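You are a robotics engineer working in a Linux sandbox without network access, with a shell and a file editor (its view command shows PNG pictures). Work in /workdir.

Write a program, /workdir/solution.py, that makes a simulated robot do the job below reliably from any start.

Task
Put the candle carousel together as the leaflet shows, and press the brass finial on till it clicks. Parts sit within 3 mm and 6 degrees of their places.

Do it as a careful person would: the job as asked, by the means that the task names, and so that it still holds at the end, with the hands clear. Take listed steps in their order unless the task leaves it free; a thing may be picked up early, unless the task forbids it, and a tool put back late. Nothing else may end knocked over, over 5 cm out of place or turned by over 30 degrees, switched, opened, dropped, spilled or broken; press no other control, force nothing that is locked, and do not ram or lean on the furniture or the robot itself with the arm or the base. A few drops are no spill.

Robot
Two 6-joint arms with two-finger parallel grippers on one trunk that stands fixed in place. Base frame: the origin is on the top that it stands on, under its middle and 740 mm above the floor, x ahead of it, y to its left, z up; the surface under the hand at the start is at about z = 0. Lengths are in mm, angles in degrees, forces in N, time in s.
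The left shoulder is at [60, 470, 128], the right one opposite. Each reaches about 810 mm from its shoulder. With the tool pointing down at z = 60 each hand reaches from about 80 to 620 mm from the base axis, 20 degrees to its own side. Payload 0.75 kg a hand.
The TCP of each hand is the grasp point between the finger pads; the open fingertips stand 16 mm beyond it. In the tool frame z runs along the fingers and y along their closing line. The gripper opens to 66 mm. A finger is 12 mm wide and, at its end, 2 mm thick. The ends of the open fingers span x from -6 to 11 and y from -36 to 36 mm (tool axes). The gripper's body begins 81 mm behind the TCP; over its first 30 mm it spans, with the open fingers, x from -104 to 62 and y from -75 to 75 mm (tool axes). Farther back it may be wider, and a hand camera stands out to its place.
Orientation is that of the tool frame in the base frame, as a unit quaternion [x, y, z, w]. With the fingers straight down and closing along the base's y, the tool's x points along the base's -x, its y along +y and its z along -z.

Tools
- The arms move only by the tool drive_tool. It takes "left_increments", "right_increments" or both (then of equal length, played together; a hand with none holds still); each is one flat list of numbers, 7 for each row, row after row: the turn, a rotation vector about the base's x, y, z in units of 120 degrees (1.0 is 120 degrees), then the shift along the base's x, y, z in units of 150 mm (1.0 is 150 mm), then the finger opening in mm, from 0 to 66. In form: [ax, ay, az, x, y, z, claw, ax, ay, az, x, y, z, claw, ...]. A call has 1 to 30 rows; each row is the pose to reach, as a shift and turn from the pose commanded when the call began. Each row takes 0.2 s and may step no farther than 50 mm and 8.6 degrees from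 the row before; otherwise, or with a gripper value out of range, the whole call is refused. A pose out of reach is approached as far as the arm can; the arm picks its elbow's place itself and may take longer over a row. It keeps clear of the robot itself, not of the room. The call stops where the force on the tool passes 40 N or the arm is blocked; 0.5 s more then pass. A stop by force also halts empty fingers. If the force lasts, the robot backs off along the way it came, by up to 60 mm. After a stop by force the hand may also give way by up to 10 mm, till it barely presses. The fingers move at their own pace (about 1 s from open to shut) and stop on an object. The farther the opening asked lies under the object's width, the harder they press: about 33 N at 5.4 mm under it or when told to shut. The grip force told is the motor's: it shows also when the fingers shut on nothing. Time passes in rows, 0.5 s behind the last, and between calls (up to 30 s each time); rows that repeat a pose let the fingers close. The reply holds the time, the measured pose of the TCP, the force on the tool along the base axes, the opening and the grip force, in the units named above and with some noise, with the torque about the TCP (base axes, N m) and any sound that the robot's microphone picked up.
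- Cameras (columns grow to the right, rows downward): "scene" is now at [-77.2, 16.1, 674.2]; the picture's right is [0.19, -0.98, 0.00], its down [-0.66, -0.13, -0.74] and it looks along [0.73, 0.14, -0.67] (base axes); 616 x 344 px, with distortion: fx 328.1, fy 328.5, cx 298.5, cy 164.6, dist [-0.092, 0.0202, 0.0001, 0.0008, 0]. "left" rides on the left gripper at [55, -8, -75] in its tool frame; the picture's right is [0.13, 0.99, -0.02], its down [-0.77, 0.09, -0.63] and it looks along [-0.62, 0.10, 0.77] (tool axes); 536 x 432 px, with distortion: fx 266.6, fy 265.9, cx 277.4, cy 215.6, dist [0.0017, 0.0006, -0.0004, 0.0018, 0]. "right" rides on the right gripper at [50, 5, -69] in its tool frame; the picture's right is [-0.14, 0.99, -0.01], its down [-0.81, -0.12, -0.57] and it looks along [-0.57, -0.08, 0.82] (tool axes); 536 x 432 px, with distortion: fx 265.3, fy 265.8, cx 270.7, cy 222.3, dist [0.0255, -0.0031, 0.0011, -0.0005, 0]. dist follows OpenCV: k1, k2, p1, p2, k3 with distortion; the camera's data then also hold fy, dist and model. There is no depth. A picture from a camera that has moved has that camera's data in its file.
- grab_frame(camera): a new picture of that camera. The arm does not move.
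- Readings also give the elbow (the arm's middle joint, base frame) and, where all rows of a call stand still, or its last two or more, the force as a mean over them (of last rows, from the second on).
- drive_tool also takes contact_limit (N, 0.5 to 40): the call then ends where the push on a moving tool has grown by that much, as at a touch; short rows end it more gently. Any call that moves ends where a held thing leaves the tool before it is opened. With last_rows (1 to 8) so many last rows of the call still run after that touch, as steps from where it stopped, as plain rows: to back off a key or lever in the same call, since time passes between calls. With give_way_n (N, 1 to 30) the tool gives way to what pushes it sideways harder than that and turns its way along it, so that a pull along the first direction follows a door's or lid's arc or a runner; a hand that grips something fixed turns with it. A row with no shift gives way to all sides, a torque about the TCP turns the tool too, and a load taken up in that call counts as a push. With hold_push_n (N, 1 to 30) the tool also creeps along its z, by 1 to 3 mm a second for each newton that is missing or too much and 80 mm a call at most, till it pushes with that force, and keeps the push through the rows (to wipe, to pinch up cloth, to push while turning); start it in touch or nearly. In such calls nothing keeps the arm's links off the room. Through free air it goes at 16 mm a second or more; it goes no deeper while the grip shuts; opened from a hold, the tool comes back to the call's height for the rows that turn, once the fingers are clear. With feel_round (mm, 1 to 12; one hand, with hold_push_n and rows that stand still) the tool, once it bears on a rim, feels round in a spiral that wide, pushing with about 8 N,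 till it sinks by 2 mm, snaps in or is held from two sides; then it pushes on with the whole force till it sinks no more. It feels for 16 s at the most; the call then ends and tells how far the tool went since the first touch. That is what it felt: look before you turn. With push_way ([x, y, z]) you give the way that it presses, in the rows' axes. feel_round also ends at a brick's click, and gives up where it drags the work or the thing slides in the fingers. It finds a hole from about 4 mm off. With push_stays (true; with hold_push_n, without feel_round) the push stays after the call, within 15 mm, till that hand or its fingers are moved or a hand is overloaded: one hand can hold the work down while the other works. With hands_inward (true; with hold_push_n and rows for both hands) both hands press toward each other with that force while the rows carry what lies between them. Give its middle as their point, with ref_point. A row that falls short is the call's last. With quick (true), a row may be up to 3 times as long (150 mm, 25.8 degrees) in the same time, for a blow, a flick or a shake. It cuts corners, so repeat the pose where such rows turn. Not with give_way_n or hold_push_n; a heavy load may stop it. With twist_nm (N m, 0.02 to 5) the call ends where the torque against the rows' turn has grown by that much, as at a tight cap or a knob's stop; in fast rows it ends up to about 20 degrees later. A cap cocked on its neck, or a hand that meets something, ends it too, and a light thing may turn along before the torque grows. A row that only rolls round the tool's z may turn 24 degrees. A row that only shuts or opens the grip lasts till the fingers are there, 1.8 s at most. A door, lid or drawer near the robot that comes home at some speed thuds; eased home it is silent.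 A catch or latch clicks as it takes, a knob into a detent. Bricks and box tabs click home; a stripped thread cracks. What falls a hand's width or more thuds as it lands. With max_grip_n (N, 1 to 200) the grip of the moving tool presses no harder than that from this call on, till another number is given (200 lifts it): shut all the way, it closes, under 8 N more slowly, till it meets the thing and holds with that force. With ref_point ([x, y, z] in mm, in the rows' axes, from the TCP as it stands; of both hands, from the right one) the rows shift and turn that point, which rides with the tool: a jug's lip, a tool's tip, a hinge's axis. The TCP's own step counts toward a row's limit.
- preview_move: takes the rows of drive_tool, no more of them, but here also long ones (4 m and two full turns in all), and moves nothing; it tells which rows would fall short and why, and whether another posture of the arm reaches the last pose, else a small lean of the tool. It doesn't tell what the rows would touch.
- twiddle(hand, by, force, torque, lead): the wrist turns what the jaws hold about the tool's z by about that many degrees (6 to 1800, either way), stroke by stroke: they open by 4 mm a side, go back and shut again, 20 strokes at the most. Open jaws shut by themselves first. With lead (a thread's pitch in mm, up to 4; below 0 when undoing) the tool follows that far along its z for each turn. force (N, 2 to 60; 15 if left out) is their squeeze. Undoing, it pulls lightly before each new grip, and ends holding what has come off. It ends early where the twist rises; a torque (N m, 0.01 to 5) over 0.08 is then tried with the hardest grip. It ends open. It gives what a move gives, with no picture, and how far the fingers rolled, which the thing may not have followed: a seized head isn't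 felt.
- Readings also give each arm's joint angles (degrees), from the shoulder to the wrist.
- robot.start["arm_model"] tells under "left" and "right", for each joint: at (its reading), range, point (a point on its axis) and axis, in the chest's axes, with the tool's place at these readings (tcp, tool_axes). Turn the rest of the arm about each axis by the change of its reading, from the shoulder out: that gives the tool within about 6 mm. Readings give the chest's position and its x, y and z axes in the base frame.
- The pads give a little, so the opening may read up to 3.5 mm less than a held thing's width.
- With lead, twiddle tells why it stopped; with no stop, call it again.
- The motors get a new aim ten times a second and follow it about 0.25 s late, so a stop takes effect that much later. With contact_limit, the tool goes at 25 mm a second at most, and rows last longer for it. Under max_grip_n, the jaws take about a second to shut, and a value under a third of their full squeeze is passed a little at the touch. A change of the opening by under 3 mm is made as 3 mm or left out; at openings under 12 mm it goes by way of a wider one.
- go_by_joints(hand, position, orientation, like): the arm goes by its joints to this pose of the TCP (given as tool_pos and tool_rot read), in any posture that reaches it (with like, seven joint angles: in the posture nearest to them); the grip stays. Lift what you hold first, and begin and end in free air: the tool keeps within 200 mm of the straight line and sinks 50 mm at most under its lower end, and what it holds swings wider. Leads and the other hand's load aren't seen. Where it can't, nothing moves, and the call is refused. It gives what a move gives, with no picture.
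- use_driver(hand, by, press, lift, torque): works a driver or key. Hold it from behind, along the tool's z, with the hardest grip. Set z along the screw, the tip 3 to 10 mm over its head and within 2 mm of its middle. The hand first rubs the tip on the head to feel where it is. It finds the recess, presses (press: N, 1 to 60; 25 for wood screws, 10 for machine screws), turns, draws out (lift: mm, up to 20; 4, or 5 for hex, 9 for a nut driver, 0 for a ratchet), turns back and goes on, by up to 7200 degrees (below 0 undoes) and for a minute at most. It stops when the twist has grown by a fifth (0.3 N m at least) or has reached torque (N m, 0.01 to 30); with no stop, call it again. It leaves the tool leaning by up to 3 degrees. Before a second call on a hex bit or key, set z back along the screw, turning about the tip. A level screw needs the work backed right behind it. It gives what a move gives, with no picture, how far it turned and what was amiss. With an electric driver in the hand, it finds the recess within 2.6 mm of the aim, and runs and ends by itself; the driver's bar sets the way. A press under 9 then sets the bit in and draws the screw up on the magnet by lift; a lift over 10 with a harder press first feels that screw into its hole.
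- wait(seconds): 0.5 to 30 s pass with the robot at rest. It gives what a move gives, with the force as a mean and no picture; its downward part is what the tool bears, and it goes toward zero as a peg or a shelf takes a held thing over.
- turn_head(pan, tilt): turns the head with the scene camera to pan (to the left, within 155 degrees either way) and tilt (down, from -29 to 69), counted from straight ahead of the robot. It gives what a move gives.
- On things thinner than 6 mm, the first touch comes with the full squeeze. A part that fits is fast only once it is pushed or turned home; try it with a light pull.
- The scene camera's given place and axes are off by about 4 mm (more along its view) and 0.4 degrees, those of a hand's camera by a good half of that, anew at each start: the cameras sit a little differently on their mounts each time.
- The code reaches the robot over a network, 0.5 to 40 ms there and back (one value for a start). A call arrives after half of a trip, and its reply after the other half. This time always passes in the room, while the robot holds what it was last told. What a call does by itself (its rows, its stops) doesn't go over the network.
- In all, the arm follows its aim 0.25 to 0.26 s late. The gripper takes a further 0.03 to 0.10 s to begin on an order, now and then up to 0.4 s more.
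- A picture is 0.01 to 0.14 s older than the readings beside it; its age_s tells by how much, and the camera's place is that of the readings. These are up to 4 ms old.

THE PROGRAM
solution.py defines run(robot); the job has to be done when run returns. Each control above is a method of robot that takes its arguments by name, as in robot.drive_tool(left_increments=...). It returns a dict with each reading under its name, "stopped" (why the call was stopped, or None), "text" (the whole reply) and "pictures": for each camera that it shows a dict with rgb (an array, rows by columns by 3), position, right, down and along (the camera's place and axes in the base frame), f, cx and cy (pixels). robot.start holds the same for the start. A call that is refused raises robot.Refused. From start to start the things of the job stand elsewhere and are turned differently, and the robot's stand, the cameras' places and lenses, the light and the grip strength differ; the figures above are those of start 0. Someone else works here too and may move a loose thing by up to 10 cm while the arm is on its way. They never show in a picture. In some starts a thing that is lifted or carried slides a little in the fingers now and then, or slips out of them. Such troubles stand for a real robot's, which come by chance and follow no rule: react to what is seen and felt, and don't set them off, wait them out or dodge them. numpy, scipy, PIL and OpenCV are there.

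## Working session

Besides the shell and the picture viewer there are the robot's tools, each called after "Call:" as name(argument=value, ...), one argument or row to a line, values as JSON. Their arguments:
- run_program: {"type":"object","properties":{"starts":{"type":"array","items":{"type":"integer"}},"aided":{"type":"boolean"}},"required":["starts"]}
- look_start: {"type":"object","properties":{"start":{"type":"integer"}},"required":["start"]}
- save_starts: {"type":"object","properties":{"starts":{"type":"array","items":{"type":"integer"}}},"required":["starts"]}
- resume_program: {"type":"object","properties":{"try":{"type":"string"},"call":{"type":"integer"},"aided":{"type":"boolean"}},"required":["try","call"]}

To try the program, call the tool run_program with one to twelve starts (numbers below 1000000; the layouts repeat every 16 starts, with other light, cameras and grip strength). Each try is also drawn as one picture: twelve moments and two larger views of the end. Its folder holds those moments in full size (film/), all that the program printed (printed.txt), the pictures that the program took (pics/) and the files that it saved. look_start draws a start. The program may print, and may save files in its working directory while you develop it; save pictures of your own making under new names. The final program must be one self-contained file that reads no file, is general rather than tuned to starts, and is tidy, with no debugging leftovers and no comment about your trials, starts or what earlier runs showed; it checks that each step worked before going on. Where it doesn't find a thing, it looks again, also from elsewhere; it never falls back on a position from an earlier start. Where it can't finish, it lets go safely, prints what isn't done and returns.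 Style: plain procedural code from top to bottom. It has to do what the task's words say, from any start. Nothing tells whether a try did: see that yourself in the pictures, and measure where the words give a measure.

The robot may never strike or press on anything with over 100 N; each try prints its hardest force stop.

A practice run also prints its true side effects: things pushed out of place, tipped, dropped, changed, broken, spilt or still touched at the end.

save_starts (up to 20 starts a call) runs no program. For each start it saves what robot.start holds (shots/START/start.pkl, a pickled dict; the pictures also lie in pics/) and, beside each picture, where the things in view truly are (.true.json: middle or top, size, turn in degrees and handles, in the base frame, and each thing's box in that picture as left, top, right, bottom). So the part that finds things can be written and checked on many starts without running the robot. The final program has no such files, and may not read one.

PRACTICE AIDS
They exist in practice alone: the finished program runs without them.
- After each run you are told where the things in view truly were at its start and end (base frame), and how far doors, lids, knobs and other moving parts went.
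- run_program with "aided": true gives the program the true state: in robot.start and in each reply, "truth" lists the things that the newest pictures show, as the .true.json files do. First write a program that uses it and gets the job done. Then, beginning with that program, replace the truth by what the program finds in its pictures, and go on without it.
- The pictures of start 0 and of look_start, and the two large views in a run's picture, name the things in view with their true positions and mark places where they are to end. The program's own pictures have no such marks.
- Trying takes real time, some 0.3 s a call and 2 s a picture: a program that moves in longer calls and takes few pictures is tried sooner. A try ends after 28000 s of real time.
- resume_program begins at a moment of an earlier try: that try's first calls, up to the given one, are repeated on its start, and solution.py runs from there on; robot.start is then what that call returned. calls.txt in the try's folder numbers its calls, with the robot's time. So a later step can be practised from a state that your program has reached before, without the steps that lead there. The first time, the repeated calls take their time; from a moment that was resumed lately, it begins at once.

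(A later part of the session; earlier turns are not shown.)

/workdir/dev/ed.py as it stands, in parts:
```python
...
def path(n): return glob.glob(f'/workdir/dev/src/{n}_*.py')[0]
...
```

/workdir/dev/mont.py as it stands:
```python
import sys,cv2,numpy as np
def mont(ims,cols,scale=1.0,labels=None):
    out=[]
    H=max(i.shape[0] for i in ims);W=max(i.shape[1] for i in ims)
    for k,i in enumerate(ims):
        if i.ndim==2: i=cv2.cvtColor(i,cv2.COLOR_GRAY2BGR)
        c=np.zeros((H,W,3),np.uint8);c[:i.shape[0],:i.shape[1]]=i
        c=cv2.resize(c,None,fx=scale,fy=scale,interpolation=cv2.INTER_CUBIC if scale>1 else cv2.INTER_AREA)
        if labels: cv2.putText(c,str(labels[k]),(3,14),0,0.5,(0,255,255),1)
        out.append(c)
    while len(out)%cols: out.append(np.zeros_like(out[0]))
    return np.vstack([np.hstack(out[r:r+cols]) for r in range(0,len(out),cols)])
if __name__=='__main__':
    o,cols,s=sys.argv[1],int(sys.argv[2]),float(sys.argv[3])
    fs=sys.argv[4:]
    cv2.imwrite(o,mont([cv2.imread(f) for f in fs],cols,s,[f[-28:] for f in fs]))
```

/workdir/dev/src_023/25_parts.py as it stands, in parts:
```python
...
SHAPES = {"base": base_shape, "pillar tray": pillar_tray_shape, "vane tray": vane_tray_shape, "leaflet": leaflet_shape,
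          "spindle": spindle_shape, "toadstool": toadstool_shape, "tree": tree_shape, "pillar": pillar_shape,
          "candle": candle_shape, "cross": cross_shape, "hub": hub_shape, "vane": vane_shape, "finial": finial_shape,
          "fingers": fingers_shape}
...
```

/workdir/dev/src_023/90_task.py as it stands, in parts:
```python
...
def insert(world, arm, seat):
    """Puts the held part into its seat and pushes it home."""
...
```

```bash
cd /workdir && cat dev/src/10_geometry.py dev/src/20_shapes.py dev/src/70_room.py; cat dev/lib.py dev/head.py; ps aux | grep replay | head
```

```text
"""Puts the candle carousel together in the leaflet's order and presses the finial home."""
import re
from contextlib import suppress
from itertools import islice, product
from types import SimpleNamespace as Record

import cv2
import numpy as np
from scipy.spatial import ConvexHull, cKDTree
from scipy.spatial.transform import Rotation

# ---------------------------------------------------------------- poses

X, Y, Z = np.eye(3)
DEG = np.pi / 180
norm, inverse = np.linalg.norm, np.linalg.inv


def unit(v):
    v = np.asarray(v, float)
    return v / (norm(v, axis=-1, keepdims=True) + 1e-12)


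def wrap(degrees, period=360):
    return (degrees + period / 2) % period - period / 2


def heading(v):
    return np.arctan2(v[..., 1], v[..., 0]) / DEG


def angle(a, b):
    return np.arccos(np.clip((unit(a) * unit(b)).sum(-1), -1, 1)) / DEG


def shift(v):
    T = np.zeros((*np.shape(v)[:-1], 4, 4)) + np.eye(4)
    T[..., :3, 3] = v
    return T


def twist(d):
    """Poses from shifts (mm) and rotation vectors (radians)."""
    d = np.array(d, float)
    T = shift(d[..., :3])
    T[..., :3, :3] = Rotation.from_rotvec(d[..., 3:].reshape(-1, 3)).as_matrix().reshape(*d.shape[:-1], 3, 3)
    return T


def untwist(T):
    return np.r_[T[:3, 3], Rotation.from_matrix(T[:3, :3]).as_rotvec()]


def turn(axis, degrees):
    x, y, z = axis
    K = np.array([[0, -z, y, 0], [z, 0, -x, 0], [-y, x, 0, 0], [0, 0, 0, 0]])
    a = np.asarray(degrees, float)[..., None, None] * DEG
    return np.eye(4) + np.sin(a) * K + (1 - np.cos(a)) * (K @ K)


def apply(T, points):
    """One point, or rows of points, carried by one pose or by many."""
    if np.ndim(points) == 1:
        return T[..., :3, :3] @ points + T[..., :3, 3]
    return points @ T[..., :3, :3].swapaxes(-1, -2) + T[..., None, :3, 3]


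def some(rows, count):
    """So many of the rows, evenly picked."""
    return rows[np.linspace(0, len(rows) - 1, count).round().astype(int)]


def adjoint(T):
    """Carries a small twist from the frame T to the frame that T is given in."""
    x, y, z = T[:3, 3]
    A = np.zeros((6, 6))
    A[:3, :3] = A[3:, 3:] = T[:3, :3]
    A[:3, 3:] = np.array([[0, -z, y], [z, 0, -x], [-y, x, 0]]) @ T[:3, :3]
    return A


# ---------------------------------------------------------------- building blocks of shapes

OUTLINE, CREASE, INNER, HOLE = range(4)
GREEN, ORANGE, RED, WALNUT, WHITE, BRASS, WOOD, GREY = range(8)  # the most telling colour first
COMPASS = unit([d for d in product((-1, 0, 1), repeat=3) if any(d)])


def edge_rows(point, along, first, second, outward, kind, colour):
    """Edge samples: place, tangent (as long as the sample), both faces' normals, outward way, kind, colour."""
    columns = [c.reshape(-1, 3) for c in np.broadcast_arrays(point, along, first, second, outward)]
    return np.hstack(columns + [np.tile([kind, colour], (len(columns[0]), 1))])


def line(a, b, first, second, outward, kind, colour):
    count = max(1, round(norm(b - a, axis=-1).max() / 2))
    return np.vstack([edge_rows(a + (b - a) * (i + 0.5) / count, (b - a) / count, first, second, outward, kind, colour)
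                      for i in range(count)])


def spokes(count, phase=0.0):
    a = (np.arange(count) + phase) * 2 * np.pi / count
    return np.c_[np.cos(a), np.sin(a), 0 * a]


def lathe(profile, colour, at=(0, 0, 0)):
    """A turned piece from its (radius, height) profile, bottom to top. A piece is (edges, convex solids)."""
    profile = np.array([(0, profile[0][1]), *profile, (0, profile[-1][1])], float)
    steps = np.diff(profile, axis=0)
    normals = unit(np.c_[steps[:, 1], -steps[:, 0]])
    edges, solids = [], []
    for (r, z), a, b in zip(profile[1:], normals, normals[1:]):
        bend = np.arctan2(a[0] * b[1] - a[1] * b[0], a @ b) / DEG
        if bend > 0 or bend < -50:
            out = spokes(max(24, round(r) * 3))
            first, second = out * a[0] + Z * a[1], out * b[0] + Z * b[1]
            kind = CREASE if bend > 50 else OUTLINE if bend > 0 else INNER
            edges.append(edge_rows(at + out * r + Z * z, np.cross(Z, out) * 2 * np.pi * r / len(out),
                                   first, second, unit(first + second), kind, colour))
    for (r0, z0), (r1, z1), n in zip(profile[1:], profile[2:], normals[1:]):
        if z1 > z0 + 0.3:
            out = spokes(120 if r0 > 20 else 32)
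            first, second = (spokes(len(out), phase) * n[0] + Z * n[1] for phase in (-0.5, 0.5))
            edges.append(line(at + out * r0 + Z * z0, at + out * r1 + Z * z1, first, second, unit(first + second),
                              OUTLINE, colour))
            out = spokes(32 if r0 > 20 else 12)
            solids.append((at + np.vstack([out * r0 + Z * z0, out * r1 + Z * z1]), colour))
    return np.vstack(edges), solids


def loft(bottom, top, colour):
    """A convex piece between two outlines that run anticlockwise as seen from the top."""
    bottom, top = np.array(bottom, float), np.array(top, float)
    sides = unit(np.cross(np.roll(bottom, -1, 0) - bottom, top - bottom))
    up = unit(np.cross(top, np.roll(top, -1, 0)).sum(0))
    edges = []
    for i, after in enumerate(sides):
        side = sides[i - 1]
        edges += [line(top[i - 1], top[i], up, side, unit(side + up), CREASE, colour),
                  line(bottom[i - 1], bottom[i], -up, side, unit(side - up), CREASE, colour),
                  line(bottom[i], top[i], side, after, unit(side + after), CREASE if side @ after < 0.5 else OUTLINE,
                       colour)]
    return np.vstack(edges), [(np.vstack([bottom, top]), colour)]


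def prism(corners, low, high, colour, T=np.eye(4)):
    return loft(*(apply(T, np.array([(x, y, z) for x, y in corners])) for z in (low, high)), colour)


def box(xs, ys, zs, colour, T=np.eye(4)):
    return prism([(xs[0], ys[0]), (xs[1], ys[0]), (xs[1], ys[1]), (xs[0], ys[1])], *zs, colour, T)


def hole(radius, at, facing=Z):
    out = spokes(20)
    return edge_rows(at + out * radius, np.cross(Z, out) * radius * np.pi / 10, facing, facing, out, HOLE, GREY), []


def square_hole(half, T):
    corners, outward = apply(T, spokes(4, 0.5) * half * 2 ** 0.5), spokes(4) @ T[:3, :3].T
    return line(np.roll(corners, 1, 0), corners, T[:3, 2], T[:3, 2], outward, HOLE, GREY), []


def surface(corners, normals, offsets, pitch):
    """Points all over a convex solid."""
    ticks = [np.linspace(a, b, int((b - a) / pitch) + 2) for a, b in zip(corners.min(0), corners.max(0))]
    points = np.stack(np.meshgrid(*ticks), -1).reshape(-1, 3)
    points = points[abs((points @ normals.T - offsets).max(1)) < pitch / 2]
    for _ in range(3):
        beyond = points @ normals.T - offsets
        points = points - normals[beyond.argmax(1)] * beyond.max(1)[:, None]
    return points


def shape(*pieces, pitch=3.0):
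    """Joins pieces: edge samples for the cameras, bounding planes for lines of sight, a skin for clearances."""
    edges = np.vstack([piece[0] for piece in pieces])
    solids, colours = zip(*(solid for piece in pieces for solid in piece[1]))
    faces = [np.vstack([unit(np.unique(ConvexHull(s).equations[:, :3].round(5) + 0.0, axis=0)), COMPASS])
             for s in solids]
    normals = np.array([np.resize(f, (max(map(len, faces)), 3)) for f in faces])
    offsets = np.array([(s @ n.T).max(0) for s, n in zip(solids, normals)])
    centres = np.array([(s.max(0) + s.min(0)) / 2 for s in solids])
    radii = np.array([norm(s - c, axis=1).max() for s, c in zip(solids, centres)])
    for n, offset in zip(normals, offsets):
        for a, b in ((0.2, -0.02), (-0.02, 0.2)):
            edges = edges[((edges[:, :3] + a * edges[:, 6:9] + b * edges[:, 9:12]) @ n.T - offset).max(1) > 0]
    skins = [surface(*solid, pitch) for solid in zip(solids, normals, offsets)]
    skin, paint = np.vstack(skins), np.repeat(colours, [len(s) for s in skins])
    apart = np.unique((skin * 1.3 / pitch).round(), axis=0, return_index=True)[1]
    middle = skin[apart].mean(0)
    return Record(point=edges[:, :3], along=edges[:, 3:6], first=edges[:, 6:9], second=edges[:, 9:12],
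                  outward=edges[:, 12:15], kind=edges[:, 15].astype(int), colour=edges[:, 16].astype(int),
                  normals=normals, offsets=offsets, centres=centres, radii=radii, corners=np.vstack(solids),
                  skin=skin[apart], paint=paint[apart], middle=middle, radius=norm(skin - middle, axis=1).max(),
                  aspects=None)


def outside(form, points):
    """How far points lie outside a shape; below zero they are inside."""
    return (np.einsum("kpc,nc->nkp", form.normals, points) - form.offsets).max(2).min(1)


# ---------------------------------------------------------------- keeping clear of things

ROOMY = 32  # the clearance that quick moves need
FIST = np.array([(0, 0, -20, 45), (0, 35, -85, 45), (0, -35, -85, 45), (-65, 0, -120, 50), (0, 0, -160, 45)])


class Trouble(Exception):
    """A step did not go as planned."""


def partner(world, arm):
    return world.arms[arm is world.arms[0]]


def thinned(points, pitch):
    return points[np.unique((points / pitch).round() @ [1, 1e3, 1e6], return_index=True)[1]]


def part_balls(part):
    return np.insert(thinned(part.shape.skin, 10), 3, 1, 1)


def bulk_of(arm, hand=hand_balls):
    """The hand and what it holds, as balls in the tool's frame."""
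    return np.vstack([hand(arm.gap)] + ([carried(arm.load.pose, part_balls(arm.load))] if arm.load else []))


def surroundings(world, but=(), floor=0):
    """The things that stand about; unknown ones may reach up to the floor. Postures of the other arm go into room.company."""
    skipped = [*but, *(arm.load for arm in world.arms)]
    points = np.vstack([-1000 * Z] + [apply(place_of(body), body.shape.skin) for body in world.bodies
                                      if body.known and body not in skipped])
    fine, coarse = (cKDTree(cloud, 48, balanced_tree=False) for cloud in (points, thinned(points, 7)))
    return Record(world=world, fine=fine, coarse=coarse, floor=floor, company=[])


def gaps(room, bulk, enough):
    """How far each ball is from the table and the things on it."""
    radii = bulk[..., 3]
    distances = bulk[..., 2] - place_of(room.world.table)[2, 3] - room.floor * (bulk[..., 0] > 220)
    for small, large, tree in ((0, 6, room.fine), (6, 14, room.coarse), (14, 50, room.coarse)):
        group = (radii > small) & (radii <= large)
        distances[group] = np.minimum(distances[group], tree.query(bulk[group][:, :3], distance_upper_bound=large + enough)[0])
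    return np.minimum(distances - radii, enough)


def clearance(room, arm, joints, bulk):
    """How far an arm is from everything, up to ROOMY, for any number of postures."""
    result, valid = np.full(joints.shape[:-1], -99.0), np.isfinite(joints).all(-1)
    result[valid] = gaps(room, arm_balls(arm, joints[valid], bulk), ROOMY).min(-1)
    ours = arm_balls(arm, joints[valid], FIST)[:, :, None]
    for other in room.company:
        theirs = arm_balls(partner(room.world, arm), other, FIST)
        apart = norm(ours[..., :3] - theirs[:, :3], axis=-1) - ours[..., 3] - theirs[:, 3]
        result[valid] = np.minimum(result[valid], apart.min((1, 2)) - 15)
    return result


def bend_of(joints):
    return 1 if joints[4] > 0 else -1


def way_out(room, arm, joints, bulk):
    """The best straight way from a posture into the open: where it ends, and its tightest spot."""
    tool, lengths = tool_at(arm, joints), np.arange(7, 170, 7)
    back, home = -tool[:3, 2], unit((SHOULDERS[arm.name] - tool[:3, 3]) * [1, 1, 0])
    ways = unit([Z, Z + back, back, back * [1, 1, 0.3], 2 * Z + home, Z + home])
    paths = joints_for(arm, shift(ways[:, None] * lengths[:, None]) @ tool, bend_of(joints))
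    smooth = abs(np.diff(paths, axis=1, prepend=np.broadcast_to(joints, (len(ways), 1, 6)))).max(2) < 15
    paths[~(smooth & (leeway(paths) > min(0, leeway(joints) - 1)))] = np.nan
    free = clearance(room, arm, paths, bulk)
    tightest = np.minimum.accumulate(free, axis=1)
    merits = 25 * np.tanh(tightest / 6) + np.minimum(tightest, 14) + 0.6 * free - 0.03 * lengths
    best = np.unravel_index(merits.argmax(), merits.shape)
    return Record(joints=paths[best], tightest=tightest[best], free=free[best])


def route(room, arm, start, goal, bulk):
    """Postures to pass on the way from one posture to another, with the arm raised as far as needed."""
    def tightest(a, b):
        return clearance(room, arm, np.linspace(a, b, int(abs(b - a) @ [0.5, 0.5, 0.4, 0.15, 0.2, 0.1]) + 2), bulk).min()

    wanted = min(tightest(start, start), tightest(goal, goal)) - 3
    best, stops = tightest(start, goal), [goal]
    for height in np.linspace(8, 60, 90):
        if best >= wanted:
            break
        shares = np.sort(np.clip(room.world.random.uniform(-0.5, 1.5, (room.world.random.integers(1, 3), 6)), 0, 1), 0)
        raised = start + (goal - start) * shares
        raised[:, 1:3] -= room.world.random.uniform((0.2, -0.7), (1, 0.7), (len(raised), 2)) * height
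        tried = [*np.clip(raised, LOWEST + 3, HIGHEST - 3), goal]
        free = min(tightest(a, b) for a, b in zip([start] + tried, tried))
        if free > best and leeway(np.array(tried[:-1])).min() > -6:
            best, stops = free, tried
    if best < min(12, wanted):
        raise Trouble(f"the {arm.name} arm has no free way")
    return stops


# dev: load the program's sources + helpers
import sys,glob,pickle,json,time,os,copy
os.environ.setdefault('OMP_NUM_THREADS','1'); os.environ.setdefault('OPENBLAS_NUM_THREADS','1')
sys.path.insert(0,'/workdir/dev')
for f in sorted(glob.glob('/workdir/dev/src/*.py')): exec(compile(open(f).read(),f,'exec'))
from mont import mont
np.set_printoptions(precision=2,suppress=True,linewidth=170); cv2.setNumThreads(1)
SC=np.array([0.9702, 1.0955, 1.0056, 1.0739, 1.0433, 1.0585, 1.0462, 1.0195, 0.9737, 1.0246, 0.9927, 1.0282, 1.0179, 0.9927, 1.023, 0.9702])*.9535
def survey_log(s): return pickle.load(open(glob.glob(f'/workdir/runs/00[78]_start{s}/log.pkl')[0],'rb'))
TN={'carousel base':'base','spindle turntable':'spindle','toadstool':'toadstool','little fir tree':'tree','turned pillar':'pillar','little candle':'candle','top cross':'cross','vane hub':'hub','carousel vane':'vane'}
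def truth(s):
    out=[]
    for f in glob.glob(f'/workdir/shots/{s}/pics/*.true.json')+glob.glob(f'/workdir/shots/{s+16}/pics/*.true.json'):
        for t in json.load(open(f))['things']:
            t['name']=TN.get(t['name'],t['name'])
            if not any(o['name']==t['name'] and norm(np.array(o['centre'])-t['centre'])<3 for o in out): out.append(t)
    return out
def draw(world,view,things=None,k=1.0,crop=None,size=300,dots=True):
    im=np.ascontiguousarray(view.picture['rgb'][...,::-1]); H,W=im.shape[:2]; mid=np.array([W/2,H/2]); out=(int(W*k),int(H*k))
    if crop is not None:
        Q=apply(inverse(place_of(view)),np.array(crop[0],float)); mid=project(view,Q); k=size/(2*crop[1]*view.picture['f']/max(Q[2],30)); out=(size,size)
    if view.arm is not None: k=-k
    A=np.array([[k,0,out[0]/2-k*mid[0]],[0,k,out[1]/2-k*mid[1]]]); im=cv2.warpAffine(im,A,out,flags=cv2.INTER_CUBIC)
    im=np.clip(im*(235/max(np.percentile(im,99),60)),0,255).astype(np.uint8)
    for t in (things or [b for b in world.bodies if b.known]) if dots else ():
        uv=project(view,apply(inverse(place_of(view))@place_of(t),t.shape.point[showing(world,view,t)]))
        for p in uv: cv2.circle(im,tuple(((A@np.r_[p,1])*16).round().astype(int).tolist()),10,(255,0,0) if t.name[-4:] in('tray','flet') else (0,255,0),-1,cv2.LINE_AA,4)
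    return im
def out(ims,cols,name='a',**kw): cv2.imwrite(f'/workdir/tmp/{name}.png',mont(ims,cols,**kw))
NOTES=[]
def note(*a): NOTES.append(a)
def fmt(a): return ' '.join(f'{x:.2f}' if isinstance(x,(float,np.floating)) else str(x) for x in a)
COL={GREEN:(60,160,60),ORANGE:(0,140,255),RED:(50,50,200),WALNUT:(50,60,90),WHITE:(235,235,235),BRASS:(30,170,200),WOOD:(120,170,210),GREY:(128,128,128)}
def load(s):
    return pickle.load(open(f'/workdir/tmp/world{s}.pkl','rb'))
def ortho(w,az=0,el=90,mid=(480,0,0),k=.6,size=(700,330),bulk=None,only=None):
    im=np.full((size[1],size[0],3),(200,170,150),np.uint8); R=(turn(Z,az)@turn(Y,el))[:3,:3]  # x=view dir
    P=[];C=[];Rr=[]
    for b in w.bodies:
        if b.known and (only is None or b.name in only):
            p=apply(place_of(b),b.shape.skin); c=np.array([COL[i] for i in b.shape.paint])*(0.75 if 'tray' in b.name else 1)*(0.8+0.2*np.sin(p[:,2:]/6)); P.append(p);C.append(c);Rr.append(np.full(len(p),6 if b.name=='leaflet' else 2.4 if 'tray' in b.name else 1.3))
    if bulk is not None: P.append(bulk[:,:3]);C.append(np.full((len(bulk),3),60)+np.random.default_rng(0).integers(0,50,(len(bulk),1)));Rr.append(bulk[:,3])
    P=(np.vstack(P)-mid)@R;C=np.vstack(C);Rr=np.hstack(Rr)
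    for i in np.argsort(-P[:,0]): cv2.circle(im,(int((size[0]/2-k*P[i,1])*16),int((size[1]/2-k*P[i,2])*16)),int(Rr[i]*k*16),C[i].tolist(),-1,cv2.LINE_AA,4)
    return im
def fresh(s):
    """planner test world from the old search results"""
    o=load(s); st=o.robot.start; w=new_world(Record(wait=lambda **k:st,grab_frame=lambda camera:st),0); w.robot=None; correct(w,np.r_[o.size-1,np.zeros(6*SLOTS)]); w.table.pose=o.table.pose; w.table_edges=o.table_edges
    for b,c in zip(*(sorted(x.bodies,key=lambda b:b.name) for x in (w,o))):
        b.pose,b.known=c.pose,c.known
        if b.name=='vane' and b.pose[2,2]<0: b.pose=b.pose@shift(Z*5.7)@turn(X,180)@shift(-Z*5.7)
    if s in(2,12): w.bodies[1].pose=w.bodies[1].pose@shift(X*65*w.size)
    for b in w.parts:
        if b.name in('pillar','candle') and b.pose[2,2]<.9: b.known=False
    for b in w.parts:
        if not b.known:
            b.pose=inverse(w.table.pose)@seat_pose(free_seats(w,b.name,RACKS)[0]) if b.name in RACKS else shift([560,520,9])@turn(Z,170)@turn(Y,87); b.known=True
    for a in w.arms: a.reading=np.array([0,-35,128,0,72,0.]); a.pose=frames(a,posture(a))[-1]
    return w
def undump(pattern):
    w,views=pickle.load(open(sorted(glob.glob(f'/workdir/runs/{pattern}*.pkl'))[0],'rb'))
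    for v in w.views: v.colours={}; developed(v)
    return w,views
def snapshot(*a): pass
def dump(*a): pass
_SH={}
def moment(pattern):
    """world and views from a replay dump: moment('023_start120/w/1089_held')"""
    f=pattern if pattern.startswith('/') else sorted(glob.glob(f'/workdir/runs/{pattern}*.pkl'))[0]
    w,views=pickle.load(open(f,'rb'))
    if not _SH: _SH.update({k:make() for k,make in SHAPES.items()})
    for k,s in w.shapes.items():
        vars(s).update(vars(_SH[k]))
        if k not in FIXED_SIZE:
            for field in ("point","offsets","centres","radii","corners","skin","middle","radius"): setattr(s,field,getattr(s,field)*w.size)
    for v in w.views+[a.lens for a in w.arms]: v.picture['rgb']=cv2.imread(v.picture['file'])[...,::-1].copy()
    for v in views: v.colours={}; developed(v)
    return w,views


# ---- dev aids
import pickle,time,sys
np.set_printoptions(precision=2,suppress=True,linewidth=250)
DEV=Record(log=None,calls=0,pics=0,t=0,snaps=0,motion=[],replies=None,t0=time.time(),steps=0)
def note(*a):
    if DEV.log is None: DEV.log=open('log.txt','w')
    if a[0]=='motion': DEV.motion.append(a[1:]); return
    print(f'#{DEV.calls}',*[f'{x:.2f}' if isinstance(x,(float,np.floating)) else x for x in a],file=DEV.log,flush=True)
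def watched(robot):
    DEV.replies=open('replies.pkl','wb')
    def wrap_(name):
        def call(**kw):
            DEV.calls+=1
            try: r=getattr(robot,name)(**kw)
            except robot.Refused as e: pickle.dump((name,kw,str(e)),DEV.replies); raise
            DEV.t=r.get('t',DEV.t)
            ex=[l for l in r.get('text','').split('\n') if l and not l.startswith(('left_','right_','chest','head','t:')) and 'allow a turn' not in l]
            if ex and name!='grab_frame': note('  text',ex)
            slim=dict(r); slim['pictures']={k:{a:b for a,b in p.items() if a!='rgb'} for k,p in r.get('pictures',{}).items()}; name=='grab_frame' or slim.pop('truth',None)
            pickle.dump((name,kw,slim),DEV.replies); DEV.replies.flush(); return r
        return call
    return Record(start=robot.start,Refused=robot.Refused,**{n:wrap_(n) for n in('drive_tool','go_by_joints','grab_frame','wait','turn_head')})
def snapshot(world,tag,views,part=None):
    ims=[]
    for view in views:
        im=np.ascontiguousarray(view.picture['rgb'][...,::-1]); H,W=im.shape[:2]; mid=np.array([W/2,H/2]); k=.75; size=(400,320)
        if part is not None:
            Q=apply(inverse(place_of(view)),(middle_of(part)+place_of(part)[:3,3])/2); mid=project(view,Q); k=min(4,320/(2*(part.shape.radius*.8+20)*view.picture['f']/max(Q[2],30))); size=(320,320)
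        if view.arm is not None: k=-k
        A=np.array([[k,0,size[0]/2-k*mid[0]],[0,k,size[1]/2-k*mid[1]]]); im=cv2.warpAffine(im,A,size,flags=cv2.INTER_CUBIC)
        for t in [b for b in world.bodies if b.known and b.name!='leaflet' and (part is None or norm(middle_of(b)-middle_of(part))<b.shape.radius+part.shape.radius+10)]:
            for p in project(view,apply(inverse(place_of(view))@place_of(t),t.shape.point[showing(world,view,t,200)])):
                cv2.circle(im,tuple(((A@np.r_[p,1])*16).round().astype(int).tolist()),8,(0,255,0) if t is part or part is None and t.name not in FURNITURE else (255,120,0),-1,cv2.LINE_AA,4)
        cv2.putText(im,f'{DEV.calls} {tag}',(3,14),0,.5,(0,255,255),1); ims.append(im)
    if len(ims)>4: ims+=[ims[0]*0]*(-len(ims)%4); im=np.vstack([np.hstack(ims[i:i+4]) for i in range(0,len(ims),4)])
    else: im=np.hstack(ims)
    with open('snaps.pkl','ab') as f: pickle.dump((DEV.calls,tag,part and part.name,cv2.imencode('.jpg',im,[1,88])[1].tobytes()),f)
def dump(world,tag,views=()):
    r,world.robot=world.robot,None; keep=[(v.light,v.grain,v.colours) for v in world.views]; asp={n:f.aspects for n,f in world.shapes.items()}
    for v in world.views: v.light=v.grain=v.colours=None
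    pickle.dump((world,list(views)),open(f'world_{DEV.calls:04d}_{tag}.pkl','wb')); world.robot=r
    for v,k in zip(world.views,keep): v.light,v.grain,v.colours=k
def checkpoint(world):
    DEV.steps+=1
    note('=== step',DEV.steps,'t',DEV.t,'real',round(time.time()-DEV.t0),'cpu',round(time.process_time()),'size',world.size*100,'seated',sum(bool(p.seat) for p in world.parts),'unknown',[b.name for b in world.bodies if not b.known])
    pickle.dump(DEV.motion,open('motion.pkl','wb'))
    if DEV.steps>LIMIT: raise Trouble('limit')
LIMIT=999
agent    14380  0.0  0.0   3660  2412 ?        S    00:55   0:00 xargs -P2 -I{} sh -c python3 dev/replay.py 023_start{} > tmp/replay{}.txt 2>&1
agent    14511  0.0  0.1   5260  4216 ?        S    01:08   0:00 sh -c python3 dev/replay.py 023_start126 > tmp/replay126.txt 2>&1
agent    14667  0.0  0.1   5260  4248 ?        S    01:12   0:00 sh -c python3 dev/replay.py 023_start124 > tmp/replay124.txt 2>&1
agent    14843  0.0  0.0   4320  2664 ?        S    01:14   0:00 grep replay
```

```bash
cd /workdir && cat dev/replay.py | head -30; cat dev/st.py
```

```text
# replay.py RUN [last call]: re-runs the run's own solution.py on its recorded replies; dumps world at fetch/deliver/lead/snapshots into RUN/w/
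import os; os.environ['OMP_NUM_THREADS']=os.environ['OPENBLAS_NUM_THREADS']='1'
import sys,pickle,glob,cv2,numpy as np,types
cv2.setNumThreads(1)
d=glob.glob(f'/workdir/runs/{sys.argv[1]}')[0]; last=int(sys.argv[2]) if len(sys.argv)>2 else 99999
f=open(d+'/replies.pkl','rb'); R=[]
while True:
    try: R.append(pickle.load(f))
    except EOFError: break
os.makedirs(d+'/w',exist_ok=True); os.chdir(d+'/w')
class Refused(Exception): pass
n=0; off=0
P=sorted((p for p in glob.glob(d+'/pics/*.png') if '/000_' not in p),key=lambda p:int(p.split('/')[-1].split('_')[0]))
def call(name):
    def c(**kw):
        global n,off
        if n>=min(last,len(R)): print('done',n); sys.exit()
        nm,k,r=R[n]; n+=1
        if nm!=name: print('DIVERGED',n,nm,name); sys.exit()
        for key in k:
            if not isinstance(k[key],str) and (np.shape(k[key])!=np.shape(kw.get(key)) or not np.allclose(k[key],kw[key],atol=.02)):
                off+=1
                if off<4: print('differs',n,key)
        if isinstance(r,str): raise Refused(r)
        if name=='grab_frame':
            cam=kw['camera']; p=P.pop(0); assert cam in p.split('/')[-1]; r['pictures'][cam].update(rgb=cv2.imread(p)[...,::-1].copy(),file=p)
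        return r
    return c
robot=types.SimpleNamespace(start={},Refused=Refused,**{k:call(k) for k in('drive_tool','go_by_joints','grab_frame','wait','turn_head')})
g={'__name__':'sol'}; exec(compile(open(d+'/solution.py').read(),'sol','exec'),g)
# st.py RUN : one line per delivery
import sys,re,glob
for d in sorted(glob.glob(f'/workdir/runs/{sys.argv[1]}')):
    print('--',d.split('/')[-1]); cur=''
    for l in open(d+'/log.txt'):
        w=l.split(); 
        if len(w)<2: continue
        v=[[float(x) for x in m.replace(',',' ').split()] for m in re.findall(r'\[([-\d\. ,e]+)\]',l)]
        if w[1] in('PICK','TURN','TROUBLE') or w[1]=='PLACE' and '>' in cur:
            if cur: print(cur)
            cur=''
        if w[1]=='PICK': cur=f'{w[0]} {w[2]} {w[3][0]} t{float(w[w.index("tilt")+1]):.0f}'
        if w[1] in('TURN','TROUBLE'): cur=l.strip()[:70]
        if w[1]=='PLACE': cur+=f' >{w[3]}({v[0][0]:.0f},{v[0][1]:.0f})'
        if w[1]=='line_up' and '>' in cur: cur+=f' L{w[2]}'
        if w[1]=='enter': cur+=f' e{v[1][2]:.1f}'
        if w[1]=='entered': cur+=f' E{v[0][2]:.1f}'
        if w[1]=='sunk': cur+=f' s{v[0][2]:.1f}'
        if w[1]=='PLACED': cur+=' OK' if w[3]=='True' else ' no'
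    print(cur)
```

```bash
cd /workdir && python3 - <<'E'
import glob,collections
D=collections.defaultdict(list)
for d in sorted(glob.glob('runs/02[23]_start*')):
    n=None
    for l in open(d+'/log.txt'):
        w=l.split()
        if len(w)>2 and w[1]=='settle': n=w[2]
        if len(w)>2 and w[1]=='settled': D[n].append(float(w[2]))
import numpy as np
for k,v in D.items(): print(k,len(v),np.percentile(v,[0,10,50,90]).round(1),np.sort(v)[-6:].round(1))
E
python3 - <<'E'
import sys; sys.path.insert(0,'/workdir/dev')
from lib import *
for n in('hub','cross','pillar','vane','candle'):
    s=SHAPES[n](); print(n,2*np.median(s.skin[:,2]),s.corners[:,2].max())
E
grep -h " find pillar" runs/023_start120/log.txt; ls runs/023_start120/*.pkl; cat tmp/t8.py
```

```text
spindle 16 [0.  0.  0.1 0.3] [0.2 0.2 0.2 0.3 0.3 0.4]
tree 13 [-0.1 -0.   0.   0.1] [0.  0.1 0.1 0.1 0.1 0.1]
toadstool 13 [0.4 0.4 0.4 0.5] [0.4 0.5 0.5 0.5 0.5 0.6]
pillar 52 [-0.4 -0.1  0.   0.2] [0.2 0.2 0.2 0.2 0.2 0.3]
candle 57 [-0.   0.2  0.4  1.9] [2.1 2.1 2.3 2.4 2.9 4.9]
cross 12 [-0.2 -0.1 -0.   0.1] [-0.  -0.   0.   0.1  0.1  0.1]
hub 12 [0.2 0.3 0.7 1.3] [0.8 0.8 0.9 1.2 1.3 1.4]
vane 70 [0.  0.3 0.5 0.8] [0.8 0.9 0.9 1.1 1.3 1.7]
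finial 10 [-0.1  0.1  0.1  0.2] [0.1 0.1 0.2 0.2 0.2 0.3]
hub 15.7 15.7
cross 7.700000000000001 7.7
pillar 129.0 129.0
vane 11.55 18.41879336079031
candle 64.3 70.5
#53 find pillar tray [ 442. -362.   -1.] 0.22 0.64 1512 1.43
#53 find pillar [ 344. -323.   60.] 0.28 0.62 351 1.20
#53 find pillar [ 351. -268.   61.] 0.30 0.65 299 1.15
#53 find pillar [ 331. -434.   61.] 0.31 0.58 184 1.08
#53 find pillar [ 333. -293.    2.] 0.14 0.50 126 0.86
#356 find pillar [ 337. -376.   60.] 0.23 0.48 182 0.89
runs/023_start120/motion.pkl
runs/023_start120/replies.pkl
runs/023_start120/snaps.pkl
runs/023_start120/world_0053_survey.pkl
runs/023_start120/world_0344_trouble.pkl
runs/023_start120/world_0356_survey.pkl
runs/023_start120/world_0659_trouble.pkl
runs/023_start120/world_0675_survey.pkl
runs/023_start120/world_1063_trouble.pkl
runs/023_start120/world_1075_survey.pkl
runs/023_start120/world_1232_trouble.pkl
runs/023_start120/world_1244_survey.pkl
runs/023_start120/world_1260_survey.pkl
runs/023_start120/world_1275_survey.pkl
runs/023_start120/world_1275_trouble.pkl
runs/023_start120/world_1286_survey.pkl
runs/023_start120/world_1304_survey.pkl
runs/023_start120/world_1325_trouble.pkl
runs/023_start120/world_1337_survey.pkl
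runs/023_start120/world_1391_trouble.pkl
runs/023_start120/world_1405_survey.pkl
runs/023_start120/world_1557_survey.pkl
runs/023_start120/world_1559_end.pkl
import sys; sys.path.insert(0,'/workdir/dev')
from lib import *
import re
for d in sorted(glob.glob(f'/workdir/runs/{sys.argv[1]}')):
    f=sorted(glob.glob(d+'/world_*_survey.pkl'))[-1]
    w,views=undump(f[len('/workdir/runs/'):-4])
    log=open(d+'/log.txt').read()
    st=re.findall(r'settle candle.*\n.*\n#\d+ settled (\S+)',log)
    still_there(w,w.bodies[0],views); track_rotors(w,views,180)
    for p in fitted(w):
        if p.name!='candle': still_there(w,p,views)
    res=[]
    for p in fitted(w):
        centre_in(w,p.seat,p,0,2); m=fit(w,p,best_views(w,p,views))
        if m.count: adopt(w,m)
        sd=np.sqrt(w.spread[p.slot,p.slot][2,2])
        if p.name=='candle': res.append(f'{place_of(p)[:2,3].round()} {height_over(p.seat,p):.1f}±{sd:.1f} q{m.quality:.2f}/{m.count} tilt{angle(p.pose[:3,2],Z):.1f}')
        elif abs(height_over(p.seat,p))>0.9 or m.quality<.35: res.append(f'{p.name} {height_over(p.seat,p):.1f}±{sd:.1f} q{m.quality:.2f}/{m.count}')
    print(d[-3:],st,len(views)); print('   ',' | '.join(res))
```

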